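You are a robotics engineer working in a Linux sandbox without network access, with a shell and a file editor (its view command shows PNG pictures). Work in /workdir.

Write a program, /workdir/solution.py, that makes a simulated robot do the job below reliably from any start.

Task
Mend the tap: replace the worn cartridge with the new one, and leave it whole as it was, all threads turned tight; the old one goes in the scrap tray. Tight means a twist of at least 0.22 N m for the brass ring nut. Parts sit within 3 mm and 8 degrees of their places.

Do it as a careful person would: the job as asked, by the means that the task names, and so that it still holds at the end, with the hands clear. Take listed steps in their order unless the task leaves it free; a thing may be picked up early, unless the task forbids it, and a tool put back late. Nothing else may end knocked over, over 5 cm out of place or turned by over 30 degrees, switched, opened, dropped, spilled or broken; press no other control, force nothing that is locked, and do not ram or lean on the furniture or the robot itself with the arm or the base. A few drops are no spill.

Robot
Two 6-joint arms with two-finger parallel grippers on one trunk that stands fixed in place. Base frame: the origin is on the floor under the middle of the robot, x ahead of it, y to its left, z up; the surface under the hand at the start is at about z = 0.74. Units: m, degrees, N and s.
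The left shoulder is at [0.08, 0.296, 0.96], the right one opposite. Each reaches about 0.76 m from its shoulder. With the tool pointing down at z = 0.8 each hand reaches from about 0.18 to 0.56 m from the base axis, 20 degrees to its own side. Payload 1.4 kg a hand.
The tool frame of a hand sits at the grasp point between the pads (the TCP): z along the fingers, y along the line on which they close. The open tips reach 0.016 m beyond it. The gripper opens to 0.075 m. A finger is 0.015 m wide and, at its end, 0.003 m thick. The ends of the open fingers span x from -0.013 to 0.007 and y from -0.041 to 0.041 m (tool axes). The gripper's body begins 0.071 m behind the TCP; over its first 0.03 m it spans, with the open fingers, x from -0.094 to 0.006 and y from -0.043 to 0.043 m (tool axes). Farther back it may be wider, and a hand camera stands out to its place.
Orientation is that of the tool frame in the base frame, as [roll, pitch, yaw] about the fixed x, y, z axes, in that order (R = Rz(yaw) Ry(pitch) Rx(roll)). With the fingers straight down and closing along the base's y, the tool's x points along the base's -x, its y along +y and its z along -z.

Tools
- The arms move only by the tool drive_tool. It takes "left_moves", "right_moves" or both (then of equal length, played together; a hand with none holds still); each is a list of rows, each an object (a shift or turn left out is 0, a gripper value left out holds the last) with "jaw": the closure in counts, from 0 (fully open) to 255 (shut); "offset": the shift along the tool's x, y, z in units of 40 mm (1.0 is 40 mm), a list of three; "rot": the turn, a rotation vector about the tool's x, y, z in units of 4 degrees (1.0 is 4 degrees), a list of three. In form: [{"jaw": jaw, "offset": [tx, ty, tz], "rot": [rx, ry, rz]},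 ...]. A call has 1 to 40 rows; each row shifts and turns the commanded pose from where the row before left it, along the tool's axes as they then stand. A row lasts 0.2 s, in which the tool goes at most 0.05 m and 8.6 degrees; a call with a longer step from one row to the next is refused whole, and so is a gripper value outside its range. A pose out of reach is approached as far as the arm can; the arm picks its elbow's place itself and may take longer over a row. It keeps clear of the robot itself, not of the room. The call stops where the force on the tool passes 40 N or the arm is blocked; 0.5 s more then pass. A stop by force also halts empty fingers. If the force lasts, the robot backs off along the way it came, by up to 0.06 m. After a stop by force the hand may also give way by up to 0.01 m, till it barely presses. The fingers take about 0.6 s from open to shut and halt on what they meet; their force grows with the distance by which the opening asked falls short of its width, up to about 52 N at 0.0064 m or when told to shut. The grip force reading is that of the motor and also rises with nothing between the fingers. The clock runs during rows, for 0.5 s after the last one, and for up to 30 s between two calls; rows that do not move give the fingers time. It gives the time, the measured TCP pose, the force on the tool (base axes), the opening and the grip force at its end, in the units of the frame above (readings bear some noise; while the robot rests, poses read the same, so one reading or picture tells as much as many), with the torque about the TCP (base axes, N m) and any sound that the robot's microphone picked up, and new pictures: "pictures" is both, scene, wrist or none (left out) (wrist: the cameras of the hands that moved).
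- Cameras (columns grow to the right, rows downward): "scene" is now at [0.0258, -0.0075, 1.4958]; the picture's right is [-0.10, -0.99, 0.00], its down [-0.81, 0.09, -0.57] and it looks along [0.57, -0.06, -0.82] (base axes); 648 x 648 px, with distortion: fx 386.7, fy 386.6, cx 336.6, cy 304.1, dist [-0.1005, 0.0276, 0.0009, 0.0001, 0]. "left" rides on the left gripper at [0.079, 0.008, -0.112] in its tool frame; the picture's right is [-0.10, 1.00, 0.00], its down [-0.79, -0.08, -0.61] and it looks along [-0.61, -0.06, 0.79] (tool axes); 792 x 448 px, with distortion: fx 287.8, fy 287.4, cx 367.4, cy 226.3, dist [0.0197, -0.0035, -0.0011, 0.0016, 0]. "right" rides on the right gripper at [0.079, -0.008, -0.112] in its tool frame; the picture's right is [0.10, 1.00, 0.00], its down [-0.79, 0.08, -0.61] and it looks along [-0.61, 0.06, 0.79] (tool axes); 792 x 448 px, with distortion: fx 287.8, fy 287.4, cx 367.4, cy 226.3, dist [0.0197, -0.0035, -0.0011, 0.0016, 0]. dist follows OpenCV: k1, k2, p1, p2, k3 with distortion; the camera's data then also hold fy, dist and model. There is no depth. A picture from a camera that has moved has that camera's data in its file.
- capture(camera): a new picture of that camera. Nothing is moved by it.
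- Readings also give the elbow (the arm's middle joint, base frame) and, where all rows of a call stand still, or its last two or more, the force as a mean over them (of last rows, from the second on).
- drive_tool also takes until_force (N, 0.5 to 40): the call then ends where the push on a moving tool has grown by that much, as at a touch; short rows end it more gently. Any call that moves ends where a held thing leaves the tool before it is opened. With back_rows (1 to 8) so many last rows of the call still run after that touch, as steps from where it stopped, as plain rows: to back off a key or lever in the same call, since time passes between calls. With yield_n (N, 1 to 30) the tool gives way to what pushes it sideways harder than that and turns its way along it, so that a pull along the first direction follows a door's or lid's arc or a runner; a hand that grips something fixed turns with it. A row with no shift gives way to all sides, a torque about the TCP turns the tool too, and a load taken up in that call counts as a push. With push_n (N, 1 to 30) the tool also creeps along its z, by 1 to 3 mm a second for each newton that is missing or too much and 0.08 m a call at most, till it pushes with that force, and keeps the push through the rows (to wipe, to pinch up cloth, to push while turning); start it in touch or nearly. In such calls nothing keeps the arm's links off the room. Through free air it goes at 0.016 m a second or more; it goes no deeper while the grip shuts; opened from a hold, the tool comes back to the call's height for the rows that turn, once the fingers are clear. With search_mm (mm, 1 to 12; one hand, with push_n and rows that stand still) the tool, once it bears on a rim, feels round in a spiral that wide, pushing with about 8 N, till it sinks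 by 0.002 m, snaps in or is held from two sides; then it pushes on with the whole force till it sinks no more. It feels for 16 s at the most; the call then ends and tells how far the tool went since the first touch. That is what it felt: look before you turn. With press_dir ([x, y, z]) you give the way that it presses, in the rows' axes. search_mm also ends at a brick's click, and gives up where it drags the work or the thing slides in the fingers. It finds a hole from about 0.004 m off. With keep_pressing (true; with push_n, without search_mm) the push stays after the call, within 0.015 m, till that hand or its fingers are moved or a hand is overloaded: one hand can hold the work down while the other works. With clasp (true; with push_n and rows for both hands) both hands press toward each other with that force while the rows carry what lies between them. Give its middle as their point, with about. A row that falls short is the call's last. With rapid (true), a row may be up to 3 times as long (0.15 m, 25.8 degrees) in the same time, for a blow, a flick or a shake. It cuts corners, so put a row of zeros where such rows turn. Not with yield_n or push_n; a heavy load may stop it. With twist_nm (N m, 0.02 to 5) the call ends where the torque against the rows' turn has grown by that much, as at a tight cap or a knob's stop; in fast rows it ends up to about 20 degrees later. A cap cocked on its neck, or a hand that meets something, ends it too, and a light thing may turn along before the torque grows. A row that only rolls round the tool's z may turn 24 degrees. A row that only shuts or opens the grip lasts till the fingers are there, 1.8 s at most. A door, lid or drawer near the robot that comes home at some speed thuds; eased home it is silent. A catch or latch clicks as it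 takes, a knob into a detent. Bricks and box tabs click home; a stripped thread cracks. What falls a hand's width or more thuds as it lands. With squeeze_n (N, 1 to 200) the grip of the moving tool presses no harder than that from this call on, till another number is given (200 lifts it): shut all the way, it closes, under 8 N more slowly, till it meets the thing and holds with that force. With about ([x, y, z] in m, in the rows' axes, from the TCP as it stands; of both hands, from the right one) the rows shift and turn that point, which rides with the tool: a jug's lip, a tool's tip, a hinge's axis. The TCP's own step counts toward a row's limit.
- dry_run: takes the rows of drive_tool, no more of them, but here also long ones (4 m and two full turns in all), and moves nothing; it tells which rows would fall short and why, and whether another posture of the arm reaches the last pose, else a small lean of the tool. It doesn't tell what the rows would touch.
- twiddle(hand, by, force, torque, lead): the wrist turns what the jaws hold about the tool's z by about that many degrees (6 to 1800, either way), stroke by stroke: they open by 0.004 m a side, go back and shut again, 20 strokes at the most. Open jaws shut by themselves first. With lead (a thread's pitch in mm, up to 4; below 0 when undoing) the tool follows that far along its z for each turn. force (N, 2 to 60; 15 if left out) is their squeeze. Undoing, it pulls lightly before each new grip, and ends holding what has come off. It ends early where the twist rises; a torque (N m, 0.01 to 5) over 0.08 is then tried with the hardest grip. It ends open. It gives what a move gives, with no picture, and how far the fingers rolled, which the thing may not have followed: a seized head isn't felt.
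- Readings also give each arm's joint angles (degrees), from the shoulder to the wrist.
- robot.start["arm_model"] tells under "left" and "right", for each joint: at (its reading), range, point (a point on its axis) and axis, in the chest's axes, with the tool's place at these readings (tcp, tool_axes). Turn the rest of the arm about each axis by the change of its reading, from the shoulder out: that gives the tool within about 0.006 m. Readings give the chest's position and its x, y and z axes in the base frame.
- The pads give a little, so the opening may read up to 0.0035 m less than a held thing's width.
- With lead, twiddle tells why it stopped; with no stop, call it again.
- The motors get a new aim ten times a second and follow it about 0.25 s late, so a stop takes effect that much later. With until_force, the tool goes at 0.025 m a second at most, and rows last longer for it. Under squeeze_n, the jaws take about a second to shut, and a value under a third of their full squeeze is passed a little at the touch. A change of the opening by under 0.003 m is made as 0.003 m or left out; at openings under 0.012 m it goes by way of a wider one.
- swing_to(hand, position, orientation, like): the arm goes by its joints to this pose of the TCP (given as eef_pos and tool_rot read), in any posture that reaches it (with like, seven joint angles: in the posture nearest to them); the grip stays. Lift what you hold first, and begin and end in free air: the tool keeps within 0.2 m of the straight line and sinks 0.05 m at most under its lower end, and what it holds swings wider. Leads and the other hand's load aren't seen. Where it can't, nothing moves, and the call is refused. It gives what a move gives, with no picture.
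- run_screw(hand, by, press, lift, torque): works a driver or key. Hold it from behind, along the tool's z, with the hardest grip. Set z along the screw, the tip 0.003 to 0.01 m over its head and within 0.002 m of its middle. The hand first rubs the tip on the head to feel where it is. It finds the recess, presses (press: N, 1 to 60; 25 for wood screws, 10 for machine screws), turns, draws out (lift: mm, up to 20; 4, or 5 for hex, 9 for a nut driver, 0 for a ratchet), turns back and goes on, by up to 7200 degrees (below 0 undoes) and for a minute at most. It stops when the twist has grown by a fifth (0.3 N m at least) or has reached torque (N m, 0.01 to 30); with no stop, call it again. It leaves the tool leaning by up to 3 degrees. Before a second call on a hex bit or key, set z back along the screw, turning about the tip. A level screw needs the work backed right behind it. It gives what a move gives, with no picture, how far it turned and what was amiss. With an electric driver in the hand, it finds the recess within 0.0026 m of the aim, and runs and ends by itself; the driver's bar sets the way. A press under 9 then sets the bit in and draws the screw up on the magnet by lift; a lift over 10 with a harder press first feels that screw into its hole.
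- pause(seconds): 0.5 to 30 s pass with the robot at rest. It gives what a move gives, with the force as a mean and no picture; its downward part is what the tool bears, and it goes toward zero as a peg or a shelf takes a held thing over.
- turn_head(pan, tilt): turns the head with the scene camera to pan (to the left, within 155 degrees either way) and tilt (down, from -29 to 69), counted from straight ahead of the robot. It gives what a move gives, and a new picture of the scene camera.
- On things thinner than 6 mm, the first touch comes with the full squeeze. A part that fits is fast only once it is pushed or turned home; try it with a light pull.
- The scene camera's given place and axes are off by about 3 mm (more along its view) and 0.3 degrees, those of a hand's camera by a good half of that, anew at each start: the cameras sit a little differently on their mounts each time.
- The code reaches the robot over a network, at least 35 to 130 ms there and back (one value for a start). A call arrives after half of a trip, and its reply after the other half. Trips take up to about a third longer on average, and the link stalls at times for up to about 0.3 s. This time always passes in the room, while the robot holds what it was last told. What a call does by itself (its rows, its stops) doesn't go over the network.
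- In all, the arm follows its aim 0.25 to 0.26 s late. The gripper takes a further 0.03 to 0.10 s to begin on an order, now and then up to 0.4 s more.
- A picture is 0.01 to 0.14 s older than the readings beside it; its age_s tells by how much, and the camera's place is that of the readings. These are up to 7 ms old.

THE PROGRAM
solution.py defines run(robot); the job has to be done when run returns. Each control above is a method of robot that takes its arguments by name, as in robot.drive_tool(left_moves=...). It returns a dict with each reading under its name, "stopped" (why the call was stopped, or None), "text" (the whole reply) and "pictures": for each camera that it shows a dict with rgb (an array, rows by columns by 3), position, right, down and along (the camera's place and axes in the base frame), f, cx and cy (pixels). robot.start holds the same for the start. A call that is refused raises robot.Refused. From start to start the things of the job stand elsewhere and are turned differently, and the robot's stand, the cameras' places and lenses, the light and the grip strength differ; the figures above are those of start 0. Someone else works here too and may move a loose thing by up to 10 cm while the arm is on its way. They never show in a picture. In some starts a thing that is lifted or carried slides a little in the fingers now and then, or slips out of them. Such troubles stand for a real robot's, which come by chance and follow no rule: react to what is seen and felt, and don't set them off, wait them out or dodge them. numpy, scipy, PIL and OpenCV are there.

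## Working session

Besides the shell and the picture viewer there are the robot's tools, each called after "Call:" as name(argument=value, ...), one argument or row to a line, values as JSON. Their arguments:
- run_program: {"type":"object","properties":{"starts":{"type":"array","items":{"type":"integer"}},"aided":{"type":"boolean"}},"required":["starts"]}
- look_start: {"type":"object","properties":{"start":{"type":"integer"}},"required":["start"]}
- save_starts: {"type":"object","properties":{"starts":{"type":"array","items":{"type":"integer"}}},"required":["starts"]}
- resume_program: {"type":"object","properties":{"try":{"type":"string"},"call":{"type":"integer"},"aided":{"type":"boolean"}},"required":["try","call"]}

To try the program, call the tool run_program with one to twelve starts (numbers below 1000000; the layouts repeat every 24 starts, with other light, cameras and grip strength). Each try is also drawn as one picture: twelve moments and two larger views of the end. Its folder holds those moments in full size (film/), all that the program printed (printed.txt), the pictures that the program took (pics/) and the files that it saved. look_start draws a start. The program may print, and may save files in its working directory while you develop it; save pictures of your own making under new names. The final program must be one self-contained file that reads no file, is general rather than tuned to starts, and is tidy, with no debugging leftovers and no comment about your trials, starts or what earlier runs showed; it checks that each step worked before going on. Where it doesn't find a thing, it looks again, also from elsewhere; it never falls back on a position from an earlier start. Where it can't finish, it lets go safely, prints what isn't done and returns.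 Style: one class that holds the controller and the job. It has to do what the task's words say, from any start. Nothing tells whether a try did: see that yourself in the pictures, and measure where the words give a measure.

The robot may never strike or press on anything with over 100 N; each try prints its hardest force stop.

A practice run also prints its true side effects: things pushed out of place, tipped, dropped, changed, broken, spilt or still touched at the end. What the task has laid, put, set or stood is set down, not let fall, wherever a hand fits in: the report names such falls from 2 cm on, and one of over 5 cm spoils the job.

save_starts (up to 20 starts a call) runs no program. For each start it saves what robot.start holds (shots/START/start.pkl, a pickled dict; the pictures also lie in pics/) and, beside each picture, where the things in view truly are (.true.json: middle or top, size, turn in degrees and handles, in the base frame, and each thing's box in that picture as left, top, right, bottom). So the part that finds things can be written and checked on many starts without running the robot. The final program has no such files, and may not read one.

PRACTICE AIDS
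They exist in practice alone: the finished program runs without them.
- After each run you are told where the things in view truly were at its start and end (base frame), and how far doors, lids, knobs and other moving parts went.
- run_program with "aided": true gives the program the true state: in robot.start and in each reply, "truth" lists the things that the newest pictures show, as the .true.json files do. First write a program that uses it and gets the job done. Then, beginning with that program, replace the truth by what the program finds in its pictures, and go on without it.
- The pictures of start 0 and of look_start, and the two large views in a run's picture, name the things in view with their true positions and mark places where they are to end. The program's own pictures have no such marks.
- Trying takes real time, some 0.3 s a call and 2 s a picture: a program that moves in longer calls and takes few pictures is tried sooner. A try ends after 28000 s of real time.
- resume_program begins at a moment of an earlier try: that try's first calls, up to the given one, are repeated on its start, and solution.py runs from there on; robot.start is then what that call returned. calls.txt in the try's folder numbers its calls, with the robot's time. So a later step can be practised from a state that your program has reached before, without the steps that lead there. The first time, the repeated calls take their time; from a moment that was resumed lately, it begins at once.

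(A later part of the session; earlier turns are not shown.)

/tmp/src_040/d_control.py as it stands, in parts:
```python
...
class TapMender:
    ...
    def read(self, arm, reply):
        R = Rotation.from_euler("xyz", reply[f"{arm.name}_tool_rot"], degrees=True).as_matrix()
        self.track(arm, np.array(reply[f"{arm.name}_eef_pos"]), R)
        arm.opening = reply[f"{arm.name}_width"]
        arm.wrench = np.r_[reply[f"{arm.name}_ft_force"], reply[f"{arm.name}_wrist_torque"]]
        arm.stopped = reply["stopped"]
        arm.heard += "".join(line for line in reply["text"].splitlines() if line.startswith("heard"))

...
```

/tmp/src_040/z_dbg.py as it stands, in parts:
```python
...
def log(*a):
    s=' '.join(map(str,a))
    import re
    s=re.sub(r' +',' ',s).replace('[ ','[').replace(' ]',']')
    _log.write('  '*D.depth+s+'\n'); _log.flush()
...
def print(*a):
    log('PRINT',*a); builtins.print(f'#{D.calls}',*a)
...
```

Call:
run_program(
  starts=[70],
  aided=true,
)

```text
start 70: the program ran to its end; ended at 624 s after 436 calls; force stops 0; side effects: none; picture: runs/040_start70/film.png
truly, at the start (base frame, m): new cartridge middle [0.492, 0.086, 0.773], turned 7.0 degrees; chrome dome middle [0.54, 0.25, 0.832], turned -90.0 degrees; tap lever middle [0.54, 0.218, 0.871], turned -90.0 degrees; scrap tray top [0.436, -0.231, 0.744], turned -83.0 degrees; scrap tray middle [0.436, -0.231, 0.755], turned -83.0 degrees; 60 mm tile wedge middle [0.355, -0.36, 0.746], turned -99.0 degrees
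truly, at the end (base frame, m): new cartridge middle [0.538, 0.249, 0.838], turned -90.0 degrees; brass ring nut middle [0.54, 0.25, 0.83], turned -22.0 degrees; chrome dome middle [0.54, 0.25, 0.832], turned 133.0 degrees; tap lever middle [0.723, 0.146, 0.752], turned -86.0 degrees; worn cartridge middle [0.438, -0.232, 0.777], turned -159.0 degrees; scrap tray top [0.436, -0.231, 0.744], turned -83.0 degrees; 60 mm tile wedge middle [0.355, -0.36, 0.746], turned -99.0 degrees
#33 Setback while taking the lever off: the lever slipped out of the fingers
#422 Setback while fitting the lever: no grip suits the lever
#425 Setback while fitting the lever: no grip suits the lever
#427 Setback while fitting the lever: no grip suits the lever
#429 Setback while fitting the lever: no grip suits the lever
#431 Setback while fitting the lever: no grip suits the lever
#433 Setback while fitting the lever: no grip suits the lever
#436 Not done: fitting the lever
```

```bash
cd /workdir; src/lg 040_start70 "take_off(lever" 40 'sight_tap'; echo ....; src/lg 040_start70 "put_on(lever" 50 'sight_tap'; src/pv 0.6 3 040_start70:f0,f1,f2,f11,7,8,9,10
```

```text
> take_off(lever) #9 t21.5
  travel(left,0.065) #10 t27.7 l p[1. 0.4 169.9] h-90 tl5.3,0.2 w65.1 F[-2.4 0.4 -0.2] Tz0.06
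  settle(left,0.001) True #13 t29.8 l p[-0.4 -1.3 132.8] h-90 tl4.8,-0.2 w65.1 F[5.5 -1.5 0.3] Tz-0.01
  settle(left,0.001) False #19 t34.1 l p[-1.4 1.9 133.6] h-90 tl4.3,-0.3 w65.1 F[1.2 0.3 -1.] Tz-0.01
  settle(left,0.001) False #25 t38.3 l p[1.4 -1.8 134.7] h-90 tl5.2,0.4 w65.1 F[0.6 -0.9 0.5] Tz0.03
  grasp(left,lever) #27 t39.6 l p[-0.7 -1.6 135.] h-90 tl5.4,-0.1 w40.9 F[-1.1 -1.6 1.] Tz0.00
  sight_held(left) pic 9 True [(50, 0.77), (51, 0.78)] hold [4. 1.2 24.1] x [1. 0.4 -3.2 0.2 0.1 -0.] ERR [1.3 -0.1 -3.7] yaw 0.1 tilt 0.2/0
   held at [1.2 0.5 110.4] ERR [1.2 -0. -3.6] yaw 0.2 tilt 0.2/0
  push(left,-8) #29 t41.0 l p[-1.2 -0.9 137.2] h-90 tl5.2,-0.2 w40.9 F[4.8 -0.3 -5.] Tz-0.03
  push(left,-12) #30 t42.2 l p[-1.8 -0.8 138.2] h-90 tl5.2,-0.3 w40.9 F[3.5 0.9 -9.8] Tz-0.03
  push(left,-15) #31 t43.4 l p[-1.9 -0.7 138.8] h-90 tl5.1,-0.3 w40.9 F[3.6 0.7 -13.4] Tz-0.04
  !! 32 ['heard: pop']
  push(left,-18) #32 t44.6 l p[-3.4 0.8 189.9] h-90 tl4.9,4.1 w42.0 F[-2.2 0.2 -2.1] Tz-0.06
  !! 33 ['stopped in row 1 (left hand): the held thing left the tool; the commanded pose is now the measured one']
  SLIP 33 [[0.5357, 0.247, 0.9361], [0.033, -0.5658, 1.0028]]
PRINT Setback while taking the lever off: the lever slipped out of the fingers
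> recover() #33 t45.0
  rise(left,0.168) #34 t46.2 l p[-5.1 1.1 189.3] h-90 tl4.8,3.6 w57.5 F[-0.2 1.4 -0.1] Tz-0.01
  rise(right,0.168) #35 t47.0 r p[-507.4 -815.1 262.7] h-96 tl10.1,-0.2 w75.0 F[0.3 1.1 0.6] Tz-0.01
  > retrieve(lever) #35 t47.0
    travel(left,0.075) #36 t50.4 l p[-1.2 0.5 168.2] h-90 tl5.2,-0.3 w74.5 F[-7. 0.8 -1.2] Tz-0.01
    height_over_seat(lever,0.4) inf [(99, 0.78), (22, 0.31), (18, 0.24), (21, 0.29), (14, 0.19)] #38 t50.4 l p[-0.6 1.1 168.2] h-90 tl5.1,-0.1 w74.5 F[-7. 0.8 -1.2] Tz-0.01
    > find(left,lever) #38 t50.4
      sight_thing(lever,0.13,left) pic 12 False [(15, 0.26), (14, 0.35), (6, 0.26), (6, 0.23), (17, 0.27)]
      travel(left) #40 t55.1 l p[-53.6 3.2 201.9] h-10 tl5.1,0.5 w74.5 F[-4.5 1.4 -1.2] Tz-0.05
      sight_thing(lever,0.22,left) pic 13 True [(11, 0.26), (7, 0.39), (6, 0.21), (8, 0.28), (16, 0.59)] [180.9 -70.1 0.] -107 ERR [0.2 1.4 10.] yaw -20.7 tilt 0.0/174
> take_off(lever) #41 t55.1
> take_off(dome) #41 t55.1
  travel(left,0.075) #42 t59.6 l p[-1.6 1. 167.2] h60 tl5.0,0.4 w74.5 F[-4.4 0.4 -1.4] Tz-0.05
  settle(left,0.001) False #48 t64.6 l p[1.4 -0. 94.7] h60 tl5.0,-0.1 w74.5 F[-6.3 0.5 0.6] Tz0.00
  grasp(left,dome) #50 t66.4 l p[1.3 0.4 93.4] h60 tl5.4,-0.2 w52.1 F[1. -0.2 0.1] Tz-0.03
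  sight_held(left) pic 16 True [(46, 0.62), (46, 0.62)] hold [3.1 0.5 18.] x [-0.6 -0.1 0.2 0.1 -0.4 1.4] ERR [-0.3 -1. -0.] yaw 0.0 tilt 0.3/0
   held at [-0.5 -1. 74.7] ERR [-0.5 -1. -0.3] yaw 0.0 tilt 0.3/0
  !! 52 ['heard: pop']
  push(left,-8) #52 t67.8 l p[0.4 0.2 108.5] h60 tl5.7,-1.0 w52.1 F[3.4 -1.2 -1.] Tz0.03
  sight_held(left) pic 17 True [(61, 0.84), (61, 0.84)] hold [2.7 0.6 18.3] x [-0.6 0.2 0.1 0.4 -0.6 1.3] ERR [-0.3 -1.1 -0.5] yaw 0.0 tilt 0.3/1
   held at [-3.4 -1. 146.6] ERR [-0.4 -1. -0.4] yaw 0.0 tilt 0.3/1
  > park(left,left) #55 t70.5
    travel(left) #56 t74.0 l p[-134.6 158. 93.6] h20 tl5.3,-0.5 w52.1 F[-0.1 -0.6 1.2] Tz0.03
    sight_held(left) pic 18 True [(69, 0.93), (68, 0.92)] hold [2.7 0.6 18.2] x [-0.3 0.5 0.1 0.2 -0.9 0.5] ERR [-0.2 3. 0.2] yaw 0.0 tilt 0.8/0
....
> put_on(lever) #422 t604.5
  > pick(left,lever) #422 t604.5
  > pick(left,lever) #422 t604.5
  > pick(left,lever) #422 t604.5
  > pick(left,lever) #422 t604.5
  > pick(left,lever) #422 t604.5
PRINT Setback while fitting the lever: no grip suits the lever
> recover() #422 t604.5
  rise(left,0.168) #424 t606.5 l p[-3.2 -2.3 168.6] h-80 tl4.8,-1.0 w74.5 F[-10.3 0.9 -2.6] Tz0.01
  rise(right,0.168) #425 t607.3 r p[-505.5 -809.3 257.3] h-91 tl7.8,-1.9 w58.2 F[-0.4 -0.7 -0.5] Tz0.00
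> put_on(lever) #425 t607.3
  > pick(left,lever) #425 t607.3
  > pick(left,lever) #425 t607.3
  > pick(left,lever) #425 t607.3
  > pick(left,lever) #425 t607.3
  > pick(left,lever) #425 t607.3
PRINT Setback while fitting the lever: no grip suits the lever
> recover() #425 t607.3
  rise(left,0.168) #426 t608.5 l p[-2.9 -2.3 169.1] h-80 tl4.8,-1.0 w74.5 F[-7.3 1. -1.5] Tz0.00
  rise(right,0.168) #427 t609.3 r p[-505.5 -809.3 257.3] h-91 tl7.8,-1.9 w58.2 F[0. 0. -0.8] Tz0.04
> put_on(lever) #427 t609.3
  > pick(left,lever) #427 t609.3
  > pick(left,lever) #427 t609.3
  > pick(left,lever) #427 t609.3
  > pick(left,lever) #427 t609.3
  > pick(left,lever) #427 t609.3
PRINT Setback while fitting the lever: no grip suits the lever
> recover() #427 t609.3
  rise(left,0.168) #428 t610.5 l p[-2.9 -2.6 169.] h-80 tl4.9,-1.0 w74.5 F[-6.4 0.6 -3.] Tz0.03
  rise(right,0.168) #429 t611.3 r p[-505.5 -809.3 257.3] h-91 tl7.8,-1.9 w58.2 F[-0.5 -0.5 -0.2] Tz0.03
> put_on(lever) #429 t611.3
  > pick(left,lever) #429 t611.3
  > pick(left,lever) #429 t611.3
  > pick(left,lever) #429 t611.3
  > pick(left,lever) #429 t611.3
  > pick(left,lever) #429 t611.3
PRINT Setback while fitting the lever: no grip suits the lever
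> recover() #429 t611.3
  rise(left,0.168) #430 t612.6 l p[-2.8 -2.5 169.] h-80 tl4.9,-0.9 w74.5 F[-6. 0.8 -0.9] Tz0.01
  rise(right,0.168) #431 t613.4 r p[-505.5 -809.3 257.3] h-91 tl7.8,-1.9 w58.2 F[-0.5 -0.6 0.3] Tz-0.01
> put_on(lever) #431 t613.4
  > pick(left,lever) #431 t613.4
  > pick(left,lever) #431 t613.4
  > pick(left,lever) #431 t613.4
  > pick(left,lever) #431 t613.4
  > pick(left,lever) #431 t613.4
PRINT Setback while fitting the lever: no grip suits the lever
> recover() #431 t613.4
  rise(left,0.168) #432 t614.6 l p[-2.8 -2.5 169.] h-80 tl4.9,-0.9 w74.5 F[-5.9 1.4 -2.6] Tz-0.03
  rise(right,0.168) #433 t615.4 r p[-505.5 -809.3 257.3] h-91 tl7.8,-1.9 w58.2 F[-0.4 -0.5 0.8] Tz0.02
```

View /tmp/m.png

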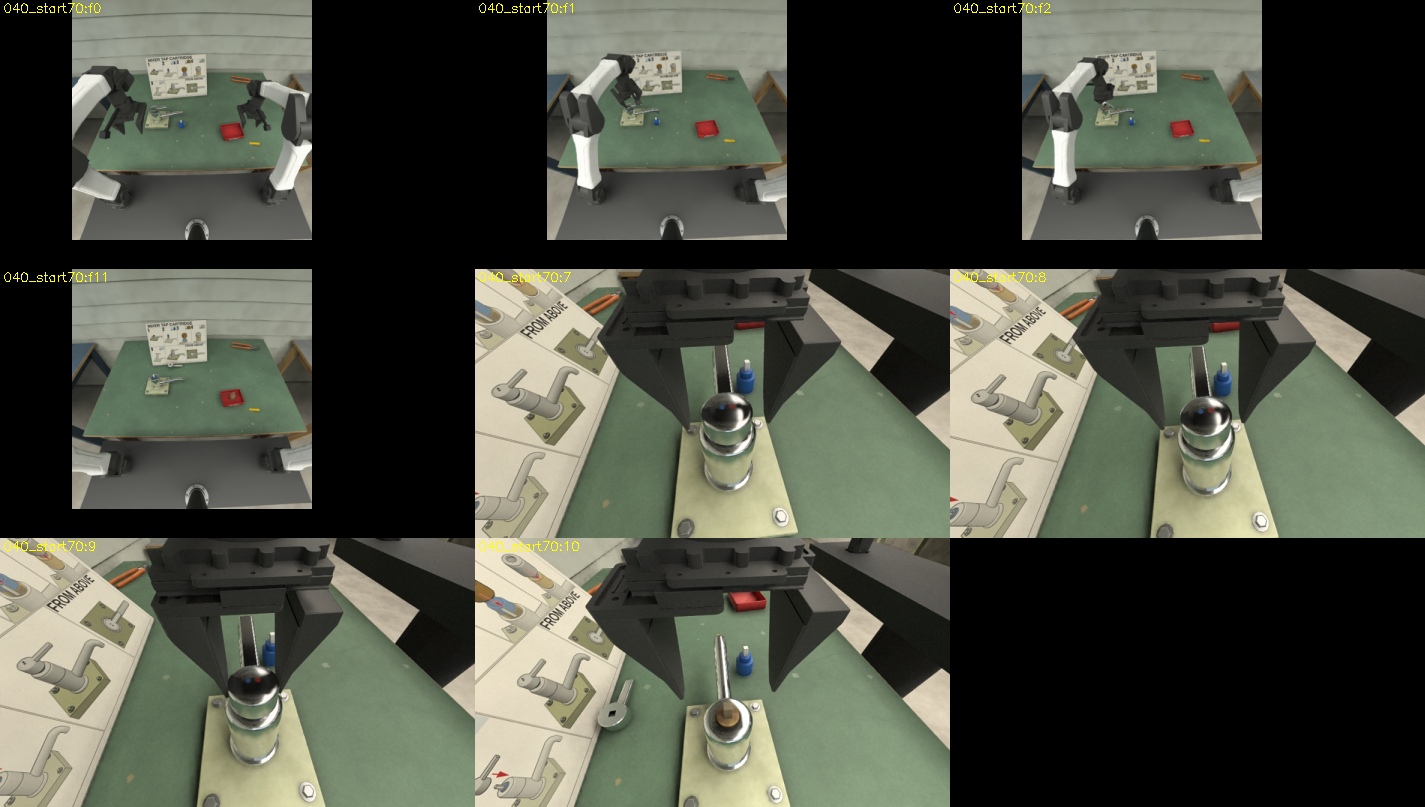

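```bash
cd /workdir/runs; for d in 0[1-4]*; do [ -f $d/log.txt ] || continue; python3 - $d <<'EOF'
import sys,re
d=sys.argv[1]; L=open(d+'/log.txt').read().split('\n')
for i,l in enumerate(L):
    if 'slipped out' in l and 'PRINT' in l:
        ctx=L[max(0,i-7):i]
        if any('INJECT' in c for c in ctx): continue
        print('=====',d,l.strip()[:110])
        for c in ctx[-5:]: print('   ',re.sub(r' lead\[.*| off \[.*','',c.strip())[:135])
        for c in L[i:i+60]:
            if 'sight_thing' in c and 'True' in c: print('   ->',re.sub(r'\[\(.*\)\]','',c.strip())[:150]); break
            if 'height_over' in c and 'inf' not in c: print('   ->',c.strip()[:70]); break
EOF
done
```

```text
===== 027_start13 PRINT Setback while fitting the new cartridge: the new cartridge slipped out of the fingers
    grasp(left,new cartridge) #206 t311.8 l p[-16.8 -274.4 38.2] h-140 tl5.0,-0.3 w33.3 F[3.8 -2.3 -0.3] Tz0.00
    rise(left,0.113) #207 t313.3 l p[-20. -272.5 108.6] h-140 tl5.3,-0.9 w33.3 F[0.4 -0.2 -2.2] Tz-0.03
    sight_held(left) pic 40 True [(61, 0.76)] hold [7.4 0.3 36.7] x [1.8 1.2 1. 0.1 -0.9 -0.4] ERR [-0.9 -2.5 1.5] yaw -0.3 tilt 0.4/0
    > offer(new cartridge,0.073) #208 t313.3
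    !! 209 ['heard: thud', 'stopped in row 5 (left hand): the held thing left the tool; the commanded pose is now the measured one']
   -> sight_thing(new cartridge,0.13,left) pic 41 True  [-6.6 -242.6 0.] -120 ERR [-0.7 -2.2 0.] yaw -146.0 tilt 0.0/0
===== 033_start17 PRINT Setback while scrapping the worn cartridge: the worn cartridge slipped out of the fingers
    settle(right,0.0015) True #173 t270.6 r p[-233.4 -248.6 39.7] h70 tl5.2,0.1 w58.1 F[0.9 -0.4 0.9] Tz-0.03
    sight_thing(worn cartridge,0,right) pic 36 True [(46, 0.87)] [-234.8 -250.6 0.] -9 ERR [-2.3 3.3 0.] yaw 0.0 tilt 0.0/0
    settle(right) True #175 t271.7 r p[-235.3 -249.3 40.3] h70 tl5.0,0.1 w58.1 F[2.5 1. -1.3] Tz-0.02
    grasp(right,worn cartridge) #176 t273.1 r p[-235.5 -249.3 40.3] h70 tl5.0,0.1 w33.7 F[2.3 2. 0.1] Tz-0.05
    !! 177 ['stopped in row 5 (right hand): the held thing left the tool; the commanded pose is now the measured one']
   -> sight_thing(worn cartridge,0.13,right) pic 37 True  [-236.1 -251.8 0.] -0 ERR [-2.5 5.1 0.] yaw 0.0 tilt 0.0/0
===== 033_start22 PRINT Setback while fitting the ring nut: the ring nut slipped out of the fingers
    settle(left,0.0015) False #502 t728.2 l p[-151.9 10. 21.2] h-10 tl5.3,0.1 w69.5 F[3.6 -1.8 -1.7] Tz-0.03
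    sight_thing(ring nut,0,left) pic 86 True [(62, 0.97)] [-155.7 10.3 0.] -8 ERR [-0.7 1.3 0.] yaw 0.0 tilt 0.0/0
    settle(left) True #504 t729.1 l p[-154.7 10.6 20.5] h-10 tl5.0,0.1 w69.5 F[4.2 -1.5 -1.6] Tz-0.02
    grasp(left,ring nut) #505 t730.8 l p[-154.9 10.4 20.3] h-10 tl5.0,-0.2 w46.5 F[2.5 -1.3 0.8] Tz0.05
    !! 506 ['stopped in row 5 (left hand): the held thing left the tool; the commanded pose is now the measured one']
   -> sight_thing(ring nut,0.13,left) pic 87 True  [-161.6 11.2 0.] -2 ERR [0.4 -0.8 0.] yaw 0.0 tilt 0.0/0
===== 034_start24 PRINT Setback while scrapping the worn cartridge: the worn cartridge slipped out of the fingers
    sight_thing(worn cartridge,0,right) pic 34 True [(48, 0.91)] [-233.4 -225.9 0.] 4 ERR [-1. -2.1 0.] yaw 0.0 tilt 0.0/0
    settle(right) True #167 t254.6 r p[-232.6 -225. 39.5] h60 tl5.1,-0.0 w58.0 F[2.1 1.4 -0.2] Tz-0.07
    grasp(right,worn cartridge) #168 t256.3 r p[-232.4 -225.2 39.3] h60 tl5.1,-0.1 w36.3 F[1. 1.4 1.5] Tz0.00
    !! 169 ['stopped in row 5 (right hand): the held thing left the tool; the commanded pose is now the measured one']
    SLIP 169 [[0.0341, 0.5669, 0.9993], [0.2567, -0.022, 0.8553]]
   -> sight_thing(worn cartridge,0.22,right) pic 38 True  [-194.8 -203.7 0.] -0 ERR [-17.8 -2.7 9.] yaw 0.0 tilt 0.0/90
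===== 036_start51 PRINT Setback while taking the lever off: the lever slipped out of the fingers
    sight_tap(left) pic 8 True [(88, 0.79)] x [-0.5 0. 0.2 0. -0. -0.1] p [-4.2 -1.2 162.7]
    held at [-5.5 1.6 141.] ERR [-0.5 1.1 -1.] yaw 0.4 tilt 0.8/1
    > park(left,left) #23 t38.2
    !! 24 ['heard: thud', 'stopped in row 21 (left hand): the held thing left the tool; the commanded pose is now the measured one']
    SLIP 24 [[0.4073, 0.4347, 0.8613], [0.0365, -0.5673, 1.0026]]
   -> sight_thing(lever,0.13,left) pic 9 True  [-94.6 54.5 0.] -78 ERR [1.1 4.8 0.] yaw 0.1 tilt 0.0/0
===== 037_start57 PRINT Setback while taking the lever off: the lever slipped out of the fingers
    sight_tap(right) pic 7 True [(89, 0.85)] x [-0.8 -1. -0.5 -0.1 0.1 0.1] p [0.8 1.7 134.2]
    held at [0.5 1.1 113.8] ERR [0.5 1.2 -0.2] yaw -0.3 tilt 0.3/0
    push(right,-8) #19 t35.1 r p[-1.1 1.8 135.6] h-102 tl4.4,-0.4 w40.9 F[-3.3 0.3 -8.5] Tz-0.09
    !! 20 ['heard: pop', 'stopped in row 3 (right hand): the held thing left the tool; the commanded pose is now the measured one']
    SLIP 20 [[0.0365, 0.5685, 1.0038], [0.5225, -0.2361, 0.9062]]
===== 038_start63 PRINT Setback while taking the ring nut off: the ring nut slipped out of the fingers
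    sight_tap(left) pic 30 True [(88, 0.85)] x [-0. 1.8 0.4 0.2 -0. 0.1] p [-1.3 2.2 177.6]
    held at [3.4 -0.1 158.1] ERR [4.4 0.9 1.1] yaw 0.0 tilt 1.7/2
    > park(left,left) #172 t327.5
    !! 173 ['stopped in row 35 (left hand): the held thing left the tool; the commanded pose is now the measured one']
    SLIP 173 [[0.3371, 0.3828, 0.8401], [0.0317, -0.5653, 1.0046]]
   -> sight_thing(ring nut,0.22,left) pic 32 True  [49.7 -171.4 0.] 1 ERR [-4.3 0.6 0.] yaw 0.0 tilt 0.0/0
===== 038_start63 PRINT Setback while scrapping the worn cartridge: the worn cartridge slipped out of the fingers
    held at [-1.1 -1.5 100.2] ERR [1.2 0.8 -0.8] yaw 0.0 tilt 0.1/0
    > scrap(worn cartridge) #192 t356.6
    > park(left,left) #192 t356.6
    !! 193 ['heard: thud', 'stopped in row 22 (left hand): the held thing left the tool; the commanded pose is now the measured one']
    SLIP 193 [[0.3699, 0.089, 0.861], [0.0315, -0.5654, 1.0047]]
   -> sight_thing(worn cartridge,0.13,left) pic 37 True  [108.4 -467.8 0.] 1 ERR [-10.2 -0. 0.] yaw 0.0 tilt 0.0/0
===== 039_start68 PRINT Setback while taking the worn cartridge off: the worn cartridge slipped out of the fingers
    push(left,-8) #145 t255.6 l p[-0. 0.9 107.2] h-10 tl4.8,0.4 w33.4 F[4.7 -1.9 -7.3] Tz0.02
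    push(left,-12) #146 t257.0 l p[-0.2 0.9 108.] h-10 tl4.7,0.4 w33.4 F[5. -2. -11.1] Tz-0.05
    push(left,-15) #147 t258.2 l p[-0.4 1. 108.4] h-10 tl4.7,0.4 w33.4 F[1. -1.3 -14.9] Tz0.02
    push(left,-18) #148 t259.4 l p[-0.8 0.8 109.2] h-10 tl4.7,0.3 w33.4 F[-1.3 0.1 -18.5] Tz0.02
    push(left,-21) #149 t260.7 l p[-0.5 1.1 110.1] h-10 tl4.8,0.4 w33.4 F[4.4 -1.4 -18.5] Tz0.00
   -> sight_thing(worn cartridge,0.22,left) pic 40 True  [134.2 -90.5 0.] 0 ERR [2.4 -3.1 0.] yaw 0.0 tilt 0.0/0
===== 040_start70 PRINT Setback while taking the lever off: the lever slipped out of the fingers
    push(left,-15) #31 t43.4 l p[-1.9 -0.7 138.8] h-90 tl5.1,-0.3 w40.9 F[3.6 0.7 -13.4] Tz-0.04
    !! 32 ['heard: pop']
    push(left,-18) #32 t44.6 l p[-3.4 0.8 189.9] h-90 tl4.9,4.1 w42.0 F[-2.2 0.2 -2.1] Tz-0.06
    !! 33 ['stopped in row 1 (left hand): the held thing left the tool; the commanded pose is now the measured one']
    SLIP 33 [[0.5357, 0.247, 0.9361], [0.033, -0.5658, 1.0028]]
   -> sight_thing(lever,0.22,left) pic 13 True  [180.9 -70.1 0.] -107 ERR [0.2 1.4 10.] yaw -20.7 tilt 0.0/174
```

Call:
run_program(
  starts=[71,72,73,74,76,77,78,79,80,81,82,83],
  aided=true,
)

```text
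start 71: the program ran to its end; ended at 720 s after 539 calls; force stops 0; side effects: none; picture: runs/041_start71/film.png
truly, at the start (base frame, m): new cartridge middle [0.432, -0.103, 0.773], turned 17.0 degrees; chrome dome middle [0.49, 0.25, 0.832], turned -90.0 degrees; tap lever middle [0.49, 0.218, 0.871], turned -90.0 degrees; scrap tray top [0.57, -0.168, 0.744], turned 61.0 degrees; 60 mm tile wedge middle [0.305, -0.36, 0.746], turned -99.0 degrees; scrap tray middle [0.57, -0.168, 0.755], turned 61.0 degrees
truly, at the end (base frame, m): new cartridge middle [0.489, 0.249, 0.838], turned -90.0 degrees; brass ring nut middle [0.49, 0.25, 0.83], turned -31.0 degrees; chrome dome middle [0.49, 0.25, 0.832], turned -71.0 degrees; tap lever middle [0.49, 0.218, 0.871], turned -90.0 degrees; worn cartridge middle [0.573, -0.169, 0.777], turned -70.0 degrees; scrap tray top [0.57, -0.168, 0.744], turned 61.0 degrees; 60 mm tile wedge middle [0.305, -0.36, 0.746], turned -99.0 degrees
#539 The tap is mended.

start 72: the program ran to its end; ended at 601 s after 440 calls; force stops 0; side effects: none; picture: runs/041_start72/film.png
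truly, at the start (base frame, m): new cartridge middle [0.59, 0.044, 0.773], turned 65.0 degrees; chrome dome middle [0.49, 0.2, 0.832], turned -90.0 degrees; tap lever middle [0.49, 0.167, 0.871], turned -90.0 degrees; scrap tray top [0.499, -0.272, 0.744], turned -105.0 degrees; scrap tray middle [0.499, -0.272, 0.755], turned -105.0 degrees; 60 mm tile wedge middle [0.305, -0.41, 0.746], turned -99.0 degrees
truly, at the end (base frame, m): new cartridge middle [0.488, 0.2, 0.838], turned -90.0 degrees; brass ring nut middle [0.49, 0.2, 0.83], turned 84.0 degrees; chrome dome middle [0.49, 0.2, 0.832], turned -70.0 degrees; tap lever middle [0.49, 0.167, 0.871], turned -90.0 degrees; worn cartridge middle [0.5, -0.274, 0.777], turned 148.0 degrees; scrap tray top [0.499, -0.272, 0.744], turned -105.0 degrees; 60 mm tile wedge middle [0.305, -0.41, 0.746], turned -99.0 degrees
#115 Setback while taking the ring nut off: the ring nut slipped out of the fingers
#440 The tap is mended.

start 73: the program ran to its end; ended at 596 s after 432 calls; force stops 0; side effects: none; picture: runs/041_start73/film.png
truly, at the start (base frame, m): new cartridge middle [0.37, -0.139, 0.773], turned -38.0 degrees; chrome dome middle [0.49, 0.2, 0.832], turned -90.0 degrees; tap lever middle [0.49, 0.168, 0.871], turned -90.0 degrees; scrap tray top [0.553, -0.171, 0.744], turned -129.0 degrees; 60 mm tile wedge middle [0.305, -0.41, 0.746], turned -99.0 degrees; scrap tray middle [0.553, -0.171, 0.755], turned -129.0 degrees
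truly, at the end (base frame, m): new cartridge middle [0.488, 0.2, 0.838], turned -91.0 degrees; brass ring nut middle [0.49, 0.2, 0.83], turned -31.0 degrees; chrome dome middle [0.49, 0.2, 0.832], turned -71.0 degrees; tap lever middle [0.49, 0.168, 0.871], turned -91.0 degrees; worn cartridge middle [0.547, -0.173, 0.777], turned -143.0 degrees; scrap tray top [0.553, -0.171, 0.744], turned -129.0 degrees; 60 mm tile wedge middle [0.305, -0.41, 0.746], turned -99.0 degrees
#31 Setback while taking the lever off: the lever slipped out of the fingers
#432 The tap is mended.

start 74: the program ran to its end; ended at 600 s after 430 calls; force stops 0; side effects: none; picture: runs/041_start74/film.png
truly, at the start (base frame, m): new cartridge middle [0.45, -0.106, 0.773], turned -122.0 degrees; chrome dome middle [0.54, 0.3, 0.832], turned -90.0 degrees; tap lever middle [0.54, 0.268, 0.871], turned -90.0 degrees; scrap tray top [0.492, -0.274, 0.744], turned -99.0 degrees; 60 mm tile wedge middle [0.355, -0.31, 0.746], turned -99.0 degrees; scrap tray middle [0.492, -0.274, 0.755], turned -99.0 degrees
truly, at the end (base frame, m): new cartridge middle [0.538, 0.3, 0.838], turned -91.0 degrees; brass ring nut middle [0.54, 0.3, 0.83], turned -43.0 degrees; chrome dome middle [0.54, 0.3, 0.832], turned -89.0 degrees; tap lever middle [0.54, 0.268, 0.871], turned -89.0 degrees; worn cartridge middle [0.493, -0.274, 0.777], turned 157.0 degrees; scrap tray top [0.492, -0.274, 0.744], turned -99.0 degrees
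#430 The tap is mended.

start 76: the program ran to its end; ended at 559 s after 411 calls; force stops 0; side effects: none; picture: runs/041_start76/film.png
truly, at the start (base frame, m): new cartridge middle [0.472, -0.116, 0.773], turned 128.0 degrees; chrome dome middle [0.49, 0.3, 0.832], turned -90.0 degrees; tap lever middle [0.49, 0.268, 0.871], turned -90.0 degrees; scrap tray top [0.455, 0.033, 0.744], turned -86.0 degrees; 60 mm tile wedge middle [0.305, -0.31, 0.746], turned -99.0 degrees; scrap tray middle [0.455, 0.033, 0.755], turned -86.0 degrees
truly, at the end (base frame, m): new cartridge middle [0.49, 0.3, 0.838], turned -90.0 degrees; chrome dome middle [0.49, 0.3, 0.832], turned -62.0 degrees; tap lever middle [0.49, 0.267, 0.871], turned -90.0 degrees; worn cartridge middle [0.453, 0.036, 0.777], turned -161.0 degrees; scrap tray top [0.455, 0.033, 0.744], turned -86.0 degrees; 60 mm tile wedge middle [0.305, -0.31, 0.746], turned -99.0 degrees
#411 The tap is mended.

start 77: the program ran to its end; ended at 612 s after 444 calls; force stops 0; side effects: none; picture: runs/041_start77/film.png
truly, at the start (base frame, m): new cartridge middle [0.607, 0.148, 0.773], turned 115.0 degrees; chrome dome middle [0.49, 0.25, 0.832], turned -90.0 degrees; tap lever middle [0.49, 0.218, 0.871], turned -90.0 degrees; scrap tray top [0.56, -0.244, 0.744], turned -123.0 degrees; 60 mm tile wedge middle [0.305, -0.36, 0.746], turned -99.0 degrees; scrap tray middle [0.56, -0.244, 0.755], turned -123.0 degrees
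truly, at the end (base frame, m): new cartridge middle [0.488, 0.25, 0.838], turned -90.0 degrees; brass ring nut middle [0.49, 0.25, 0.83], turned -30.0 degrees; chrome dome middle [0.49, 0.25, 0.832], turned -70.0 degrees; tap lever middle [0.49, 0.218, 0.871], turned -90.0 degrees; worn cartridge middle [0.577, -0.242, 0.777], turned -111.0 degrees; scrap tray top [0.56, -0.244, 0.744], turned -123.0 degrees; 60 mm tile wedge middle [0.305, -0.36, 0.746], turned -99.0 degrees
#444 The tap is mended.

start 78: the program ran to its end; ended at 602 s after 450 calls; force stops 0; side effects: none; picture: runs/041_start78/film.png
truly, at the start (base frame, m): new cartridge middle [0.337, 0.238, 0.773], turned -105.0 degrees; chrome dome middle [0.49, 0.3, 0.832], turned -90.0 degrees; tap lever middle [0.49, 0.268, 0.871], turned -90.0 degrees; scrap tray top [0.438, -0.14, 0.744], turned -68.0 degrees; 60 mm tile wedge middle [0.305, -0.31, 0.746], turned -99.0 degrees; scrap tray middle [0.438, -0.14, 0.755], turned -68.0 degrees
truly, at the end (base frame, m): new cartridge middle [0.488, 0.3, 0.838], turned -90.0 degrees; brass ring nut middle [0.49, 0.3, 0.83], turned -41.0 degrees; chrome dome middle [0.49, 0.3, 0.832], turned -121.0 degrees; tap lever middle [0.49, 0.268, 0.871], turned -90.0 degrees; worn cartridge middle [0.439, -0.14, 0.777], turned 169.0 degrees; scrap tray top [0.438, -0.14, 0.744], turned -68.0 degrees; 60 mm tile wedge middle [0.305, -0.31, 0.746], turned -99.0 degrees
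#450 The tap is mended.

start 79: the program ran to its end; ended at 640 s after 464 calls; force stops 0; side effects: none; picture: runs/041_start79/film.png
truly, at the start (base frame, m): new cartridge middle [0.529, 0.197, 0.773], turned 127.0 degrees; chrome dome middle [0.49, 0.35, 0.832], turned -90.0 degrees; tap lever middle [0.49, 0.318, 0.871], turned -90.0 degrees; scrap tray top [0.445, -0.191, 0.744], turned -54.0 degrees; 60 mm tile wedge middle [0.305, -0.26, 0.746], turned -99.0 degrees; scrap tray middle [0.445, -0.191, 0.755], turned -54.0 degrees
truly, at the end (base frame, m): new cartridge middle [0.489, 0.351, 0.838], turned -90.0 degrees; brass ring nut middle [0.49, 0.35, 0.83], turned -38.0 degrees; chrome dome middle [0.49, 0.35, 0.832], turned -110.0 degrees; tap lever middle [0.49, 0.318, 0.871], turned -90.0 degrees; worn cartridge middle [0.443, -0.19, 0.777], turned 169.0 degrees; scrap tray top [0.445, -0.191, 0.744], turned -54.0 degrees
#464 The tap is mended.

start 80: the program ran to its end; ended at 614 s after 423 calls; force stops 0; side effects: none; picture: runs/041_start80/film.png
truly, at the start (base frame, m): new cartridge middle [0.605, -0.048, 0.773], turned -107.0 degrees; chrome dome middle [0.49, 0.25, 0.832], turned -90.0 degrees; tap lever middle [0.49, 0.218, 0.871], turned -90.0 degrees; scrap tray top [0.604, -0.241, 0.744], turned -59.0 degrees; 60 mm tile wedge middle [0.305, -0.36, 0.746], turned -99.0 degrees; scrap tray middle [0.604, -0.241, 0.755], turned -59.0 degrees
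truly, at the end (base frame, m): new cartridge middle [0.488, 0.25, 0.838], turned -90.0 degrees; brass ring nut middle [0.49, 0.25, 0.83], turned -30.0 degrees; chrome dome middle [0.49, 0.25, 0.832], turned -61.0 degrees; tap lever middle [0.49, 0.218, 0.871], turned -90.0 degrees; worn cartridge middle [0.605, -0.24, 0.777], turned 157.0 degrees; scrap tray top [0.604, -0.241, 0.744], turned -59.0 degrees; 60 mm tile wedge middle [0.305, -0.36, 0.746], turned -99.0 degrees
#423 The tap is mended.

start 81: the program ran to its end; ended at 659 s after 443 calls; force stops 0; side effects: none; picture: runs/041_start81/film.png
truly, at the start (base frame, m): new cartridge middle [0.476, -0.414, 0.773], turned 31.0 degrees; chrome dome middle [0.523, -0.24, 0.832], turned -135.0 degrees; tap lever middle [0.5, -0.263, 0.871], turned -135.0 degrees; worn cartridge middle [0.522, -0.24, 0.838], turned -135.0 degrees; scrap tray top [0.373, -0.356, 0.744], turned 150.0 degrees; scrap tray middle [0.373, -0.356, 0.755], turned 150.0 degrees
truly, at the end (base frame, m): new cartridge middle [0.522, -0.239, 0.838], turned -136.0 degrees; chrome dome middle [0.523, -0.24, 0.832], turned 176.0 degrees; tap lever middle [0.501, -0.264, 0.871], turned -134.0 degrees; worn cartridge middle [0.353, -0.344, 0.777], turned -155.0 degrees; scrap tray top [0.373, -0.356, 0.744], turned 150.0 degrees; 60 mm tile wedge middle [-0.039, -0.541, 0.746], turned -144.0 degrees
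#189 Setback while fitting the new cartridge: the new cartridge can't be seen in the fingers
#443 The tap is mended.

start 82: the program ran to its end; ended at 643 s after 477 calls; force stops 0; side effects: none; picture: runs/041_start82/film.png
truly, at the start (base frame, m): new cartridge middle [0.474, -0.022, 0.773], turned -94.0 degrees; chrome dome middle [0.49, 0.25, 0.832], turned -90.0 degrees; tap lever middle [0.49, 0.218, 0.871], turned -90.0 degrees; scrap tray top [0.629, -0.278, 0.744], turned -78.0 degrees; 60 mm tile wedge middle [0.305, -0.36, 0.746], turned -99.0 degrees; scrap tray middle [0.629, -0.278, 0.755], turned -78.0 degrees
truly, at the end (base frame, m): new cartridge middle [0.489, 0.25, 0.838], turned -90.0 degrees; chrome dome middle [0.49, 0.25, 0.832], turned -106.0 degrees; tap lever middle [0.49, 0.218, 0.871], turned -90.0 degrees; worn cartridge middle [0.63, -0.278, 0.777], turned 153.0 degrees; scrap tray top [0.629, -0.278, 0.744], turned -78.0 degrees; 60 mm tile wedge middle [0.305, -0.36, 0.746], turned -99.0 degrees
#477 The tap is mended.

start 83: the program ran to its end; ended at 624 s after 453 calls; force stops 0; side effects: none; picture: runs/041_start83/film.png
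truly, at the start (base frame, m): new cartridge middle [0.517, -0.02, 0.773], turned 38.0 degrees; chrome dome middle [0.49, 0.35, 0.832], turned -90.0 degrees; tap lever middle [0.49, 0.318, 0.871], turned -90.0 degrees; scrap tray top [0.324, 0.037, 0.744], turned -103.0 degrees; 60 mm tile wedge middle [0.305, -0.26, 0.746], turned -99.0 degrees; scrap tray middle [0.324, 0.037, 0.755], turned -103.0 degrees
truly, at the end (base frame, m): new cartridge middle [0.488, 0.35, 0.838], turned -90.0 degrees; brass ring nut middle [0.49, 0.35, 0.83], turned -39.0 degrees; chrome dome middle [0.49, 0.35, 0.832], turned -101.0 degrees; tap lever middle [0.491, 0.318, 0.871], turned -88.0 degrees; worn cartridge middle [0.323, 0.038, 0.777], turned -140.0 degrees; scrap tray top [0.324, 0.037, 0.744], turned -103.0 degrees
#453 The tap is mended.
```

```bash
cd /workdir; src/lg 041_start81 "put_on(new" 60 'sight_tap|settle'; grep -h "tighten" runs/041_*/log.txt | sed 's/ lead.*//' | awk '{print $2,$NF}' | tr '\n' ' '
```

```text
> put_on(new cartridge) #153 t245.6
  > pick(right,new cartridge) #153 t245.6
    travel(right,0.058) #154 t251.0 r p[-49.5 -171.6 113.1] h-130 tl5.3,-0.5 w58.5 F[-4.8 1.4 -0.9] Tz0.03
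    > find(right,new cartridge) #154 t251.0
      sight_thing(new cartridge,0.13,right) pic 31 True [(44, 0.94), (45, 0.96)] [-47.5 -175.7 0.] 0 ERR [0. -2.6 0.] yaw 59.0 tilt 0.0/0
    sight_thing(new cartridge,0,right) pic 32 True [(38, 0.64)] [-46.6 -175.5 0.] 0 ERR [0.9 -2.4 0.] yaw 59.0 tilt 0.0/0
    sight_thing(new cartridge,0,right) pic 33 True [(59, 0.72)] [-45.7 -174.2 0.] 0 ERR [1.8 -1.1 0.] yaw 59.0 tilt 0.0/0
    grasp(right,new cartridge) #166 t261.4 r p[-46.5 -174.5 41.4] h-130 tl5.1,-0.2 w35.9 F[-2.6 1.8 0.5] Tz0.02
    rise(right,0.116) #167 t263.0 r p[-47.4 -175.3 116.] h-130 tl5.1,-0.2 w35.9 F[0.1 0.6 -2.5] Tz-0.01
    sight_held(right) pic 34 False [(34, 0.49), (34, 0.49)] hold [2. -0.6 42.6] x [-2.1 -1.6 -1.3 0.4 -0.2 -0.4] ERR [0.3 -3.2 -3.] yaw 59.2 tilt 0.4/0
  > offer(new cartridge,0.073) #168 t263.0
    travel(right,None) #169 t268.5 r p[0.5 -0.5 151.7] h5 tl5.8,-0.3 w35.9 F[-9.1 -1.8 -2.6] Tz-0.03
    sight_held(right) pic 35 False [(35, 0.51), (34, 0.49)] hold [2.5 -0.3 42.] x [2. -0.1 -0.6 0.1 0.4 -1.6] ERR [0.9 1.5 -3.1] yaw 58.3 tilt 0.3/1
     held at [3.1 -1.1 109.8] ERR [1.4 0.9 -3.2] yaw 58.2 tilt 0.4/1
    > align() #171 t269.6
      sight_held(right) pic 36 False [(28, 0.41), (30, 0.43)] hold [2.6 -0.3 42.] x [1.9 -0.1 -0.6 0.1 0.3 -1.4] ERR [1.2 0.5 -2.] yaw 58.5 tilt 0.1/1
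       held at [-1.5 0.9 89.2] ERR [0.8 0.8 -2.8] yaw 58.4 tilt 0.1/1
      sight_held(right) pic 37 False [(28, 0.41), (32, 0.46)] hold [2.7 -0.4 41.7] x [1.9 -0.2 -0.4 0. 0.2 -1.1] ERR [0.5 0.8 -3.4] yaw 59.7 tilt 0.3/1
       held at [2.7 -1.3 90.9] ERR [0.9 0.7 -3.1] yaw 59.7 tilt 0.4/1
      sight_held(right) pic 38 False [(30, 0.43), (30, 0.43)] hold [2.6 -0.4 41.8] x [1.9 -0.2 -0.5 0. 0.3 -1.2] ERR [0.9 1.4 -2.6] yaw 58.8 tilt 0.5/1
       held at [0.8 0.4 89.4] ERR [1.1 1.4 -2.6] yaw 58.7 tilt 0.5/1
      sight_held(right) pic 39 False [(31, 0.44), (31, 0.44)] hold [2.6 -0.3 41.9] x [1.9 -0.1 -0.6 0. 0.5 -1.6] ERR [1.3 1.5 -3.4] yaw 58.2 tilt 0.6/0
       held at [-2.2 -1.8 89.3] ERR [1.1 1.2 -3.7] yaw 58.2 tilt 0.7/0
PRINT Setback while fitting the new cartridge: the new cartridge can't be seen in the fingers
> recover() #189 t282.7
  rise(left,0.168) #190 t283.8 l p[-490.7 811.8 264.3] h96 tl10.6,-0.5 w75.1 F[0.8 0.8 0.2] Tz0.03
  rise(right,0.168) #191 t285.1 r p[-3.2 -2.3 168.2] h6 tl5.3,-0.3 w35.9 F[-10.1 -1. -3.2] Tz-0.01
  > park(right,right) #191 t285.1
    travel(right) #192 t290.2 r p[-272.1 -364.7 116.7] h-59 tl5.9,0.0 w35.9 F[0.6 -0.5 0.8] Tz0.05
    sight_held(right) pic 40 False [(36, 0.52), (36, 0.52)] hold [2. -0.4 42.5] x [0.9 -2.4 -1.1 0.2 0.1 -0.9] ERR [-0.9 -6. -0.1] yaw 58.7 tilt 0.5/2
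    is_bare(right) True #193 t290.2 r p[-272.7 -364. 116.4] h-59 tl5.8,-0.0 w35.9 F[0.6 -0.5 0.8] Tz0.05
    > set_down(right,68.5) #193 t290.2
      sink(right) False #199 t296.2 r p[-274.7 -362.2 41.] h-60 tl5.3,-0.1 w35.9 F[1.7 -1.8 6.5] Tz-0.03
      release(right,table) #201 t298.1 r p[-274.6 -362.3 41.4] h-61 tl5.3,-0.1 w57.7 F[0.7 0.1 -0.1] Tz-0.03
      rise(right,0.118) #202 t299.8 r p[-275.4 -360.3 119.] h-61 tl5.2,0.0 w57.7 F[0.7 0.6 -2.8] Tz-0.06
> put_on(new cartridge) #202 t299.8
  > pick(right,new cartridge) #202 t299.8
    travel(right,0.058) #203 t302.7 r p[-272.8 -363.4 117.3] h-110 tl4.7,0.3 w57.7 F[0.2 0.5 1.5] Tz0.05
    > find(right,new cartridge) #203 t302.7
      sight_thing(new cartridge,0.13,right) pic 41 True [(45, 0.85), (45, 0.85)] [-276.1 -363.1 0.] -110 ERR [-4.1 -7. 0.] yaw -119.0 tilt 0.0/0
    travel(right,0.058) #205 t309.3 r p[-274.3 -363.4 114.6] h50 tl5.0,-0.1 w57.7 F[-0.6 0.6 0.7] Tz-0.06
    > find(right,new cartridge) #205 t309.3
      sight_thing(new cartridge,0.13,right) pic 42 True [(45, 0.96), (44, 0.94)] [-275. -361.3 0.] -20 ERR [-3.1 -5.1 0.] yaw -29.0 tilt 0.0/0
    travel(right,0.058) #207 t317.5 r p[-276.9 -359.4 113.1] h-170 tl5.3,-0.6 w57.7 F[-0.1 0.5 1.1] Tz0.06
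    > find(right,new cartridge) #207 t317.5
      sight_thing(new cartridge,0.13,right) pic 43 True [(50, 0.83), (50, 0.83), (50, 0.83), (50, 0.83)] [-277.3 -363.3 0.] 9 ERR [-5.3 -7.2 0.] yaw 0.2 tilt 0.0/0
    sight_thing(new cartridge,0,right) pic 44 True [(52, 0.79), (55, 0.82)] [-276.9 -363.2 0.] 9 ERR [-4.9 -7.1 0.] yaw 0.3 tilt 0.0/0
    sight_thing(new cartridge,0,right) pic 45 True [(66, 0.72), (70, 0.75)] [-276.3 -362.4 0.] 9 ERR [-4.3 -6.2 0.] yaw 0.4 tilt 0.0/0
    grasp(right,new cartridge) #218 t326.4 r p[-276.7 -362.3 41.1] h-170 tl5.1,-0.2 w33.7 F[0.4 -1.4 -0.2] Tz0.03
    rise(right,0.116) #219 t328.1 r p[-277.7 -359.8 115.8] h-170 tl5.1,-0.3 w33.7 F[-0.1 1.4 -3.] Tz0.00
    sight_held(right) pic 46 True [(51, 0.66), (51, 0.66)] hold [2.9 1. 43.6] x [-1.2 -1.2 -2.5 -0.5 0.5 -0.5] ERR [-5.1 -6.5 -1.2] yaw -0.3 tilt 0.7/0
  > offer(new cartridge,0.073) #220 t328.1
    travel(right,None) #221 t333.8 r p[-3.2 -0.8 149.5] h-44 tl4.0,-0.6 w33.7 F[-6.1 -2.1 -1.4] Tz-0.03
    sight_held(right) pic 47 True [(63, 0.8), (63, 0.8)] hold [3.5 1. 42.8] x [1.2 0.2 -1.9 0.1 -0.3 -0.8] ERR [0.9 -0. -4.8] yaw -0.5 tilt 0.9/0
     held at [-3.2 0. 106.9] ERR [1.1 -0.3 -4.1] yaw -0.6 tilt 0.9/0
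    > align() #224 t335.7
      sight_held(right) pic 48 True [(62, 0.78), (61, 0.77)] hold [3.5 1. 42.7] x [1.2 0.2 -1.7 0.1 -0.2 -0.5] ERR [1.9 -0.1 -2.6] yaw 0.1 tilt 0.1/1
       held at [0.2 -0.4 89.2] ERR [1.5 -0.7 -2.8] yaw 0.1 tilt 0.1/1
    sink(right) True #233 t343.5 r p[-0.7 -0. 114.9] h-45 tl5.0,-0.4 w33.7 F[0.5 -0.1 0.7] Tz0.03
  sink(right) False #236 t346.2 r p[-1. -0.6 110.4] h-45 tl5.0,-0.3 w33.7 F[-4.9 0.3 3.6] Tz-0.01
True Tz0.48 True Tz0.51 True Tz0.50 True Tz0.46 True Tz0.46 True Tz0.46 True Tz0.56 True Tz0.53 True Tz0.52 True Tz0.47 False Tz0.09 True Tz0.49 True Tz0.52 
```

```bash
cd /workdir; for r in 041_start72 041_start73; do n=$(grep -n "slipped" runs/$r/log.txt | head -1 | cut -d: -f1); sed -n "$((n-7)),$((n+10))p" runs/$r/log.txt | sed 's/ lead\[.*//; s/ off \[.*//' | cut -c1-170; echo; done
```

```text
  sight_tap(left) pic 21 True [(73, 0.62)] x [0.6 -0.2 0.5 0. -0.1 -0.1] p [-0.8 -1.4 101.2]
  settle(left,0.0015) True #110 t179.8 l p[-0.8 -1.4 101.2] h-108 tl4.9,-0.3 w70.3 F[5.4 -1.2 -1.3] Tz0.03
  grasp(left,ring nut) #111 t181.2 l p[0. -2.2 101.2] h-108 tl5.1,-0.0 w46.4 F[3.9 -0.8 0.3] Tz0.04
  wind(-108,82.3,5) #112 t187.6 l p[0.1 2.8 102.3] h82 tl5.4,0.0 w46.4 F[2.2 -1. -0.6] Tz-0.04
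  push(left,-7) #113 t188.7 l p[-1.1 3. 107.7] h82 tl5.4,-0.1 w46.4 F[1.4 -0.6 -4.2] Tz-0.04
  !! 115 ['stopped in row 5 (left hand): the held thing left the tool; the commanded pose is now the measured one']
  SLIP 115 [[0.487, 0.201, 0.8936], [0.0355, -0.5675, 1.003]]
PRINT Setback while taking the ring nut off: the ring nut slipped out of the fingers
> recover() #115 t191.4
  rise(left,0.168) #117 t193.5 l p[-5.4 4. 166.9] h82 tl5.5,1.0 w58.4 F[-1.5 1.1 -2.4] Tz0.02
  rise(right,0.168) #118 t194.3 r p[-451.6 -770.9 263.] h-95 tl10.5,0.3 w75.0 F[-0.8 -0.3 0.3] Tz0.02
  > retrieve(ring nut) #118 t194.3
    travel(left,0.075) #119 t199.9 l p[2.3 -1.5 171.] h-30 tl6.3,0.2 w75.0 F[-0.5 0.6 0.9] Tz0.03
    sight_tap(left) pic 22 True [(99, 0.81)] x [-0.3 -0.1 -0.4 -0. 0. 0.1] p [2.4 -2. 171.2]
    sight_tap(left) pic 23 True [(99, 0.81)] x [-0.2 0. -0.4 0. 0. 0.] p [2.4 -2.1 171.]
    height_over_seat(ring nut,0.4) 6.2 [(99, 0.81), (19, 0.39), (19, 0.39), (20, 0.41), (20, 0.41), (19, 0.39), (19, 0.39)] #121 t199.9 l p[2.4 -2.1 171.] h-30 tl6.2,0.2 
    travel(left,0.07) #122 t203.7 l p[-0.8 0.3 166.4] h-30 tl4.2,0.2 w69.9 F[-6.2 2.3 -0.8] Tz-0.11
    sight_tap(left) pic 24 True [(103, 0.79)] x [-0.2 0.1 0.3 0. -0. -0.] p [-0.4 0.2 166.2]

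  push(left,-12) #27 t40.1 l p[-1.5 1.4 154.6] h-90 tl5.1,1.2 w41.0 F[-0.6 1.5 -3.6] Tz-0.05
  sight_held(left) pic 9 True [(43, 0.74), (43, 0.74)] hold [3.3 0. 20.3] x [-0. 1.3 -1. -0.2 -0. -0.3] ERR [0.4 1.3 -1.] yaw -0.5 tilt 0.5/0
  sight_tap(left) pic 9 True [(94, 0.83)] x [-0.8 -0.3 -0.1 -0. 0.1 0.] p [-1.7 -0.5 163.6]
   held at [-1.7 0.9 143.2] ERR [0.9 1.5 -0.8] yaw -0.5 tilt 0.4/0
  > park(left,left) #30 t41.8
    !! 31 ['heard: thud', 'stopped in row 20 (left hand): the held thing left the tool; the commanded pose is now the measured one']
    SLIP 31 [[0.4141, 0.3761, 0.8439], [0.034, -0.5655, 1.0019]]
PRINT Setback while taking the lever off: the lever slipped out of the fingers
> recover() #31 t47.3
  rise(left,0.168) #33 t49.8 l p[-76.2 175.3 166.4] h10 tl5.5,0.3 w57.5 F[-1.9 0. -2.3] Tz0.00
  rise(right,0.168) #34 t50.5 r p[-462.7 -771.4 261.9] h-96 tl10.0,0.3 w75.0 F[-0.3 0.7 -0.7] Tz-0.02
  > retrieve(lever) #34 t50.5
    > find(left,lever) #34 t50.5
      sight_thing(lever,0.13,left) pic 10 True [(0, 0.0), (37, 0.93), (14, 0.47), (11, 0.19)] [-22.4 286.9 0.] -49 ERR [0.9 3.4 0.] yaw -0.1 tilt 0.0/0
> take_off(lever) #35 t50.5
> take_off(dome) #35 t50.5
  travel(left,0.075) #36 t54.5 l p[1.4 -0.7 166.3] h-30 tl5.1,0.0 w74.5 F[-6.3 2. -1.6] Tz0.01
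  sight_tap(left) pic 11 True [(106, 0.85)] x [-0.5 -0.1 0.2 -0. 0. -0.] p [1.3 -0.3 166.3]
```

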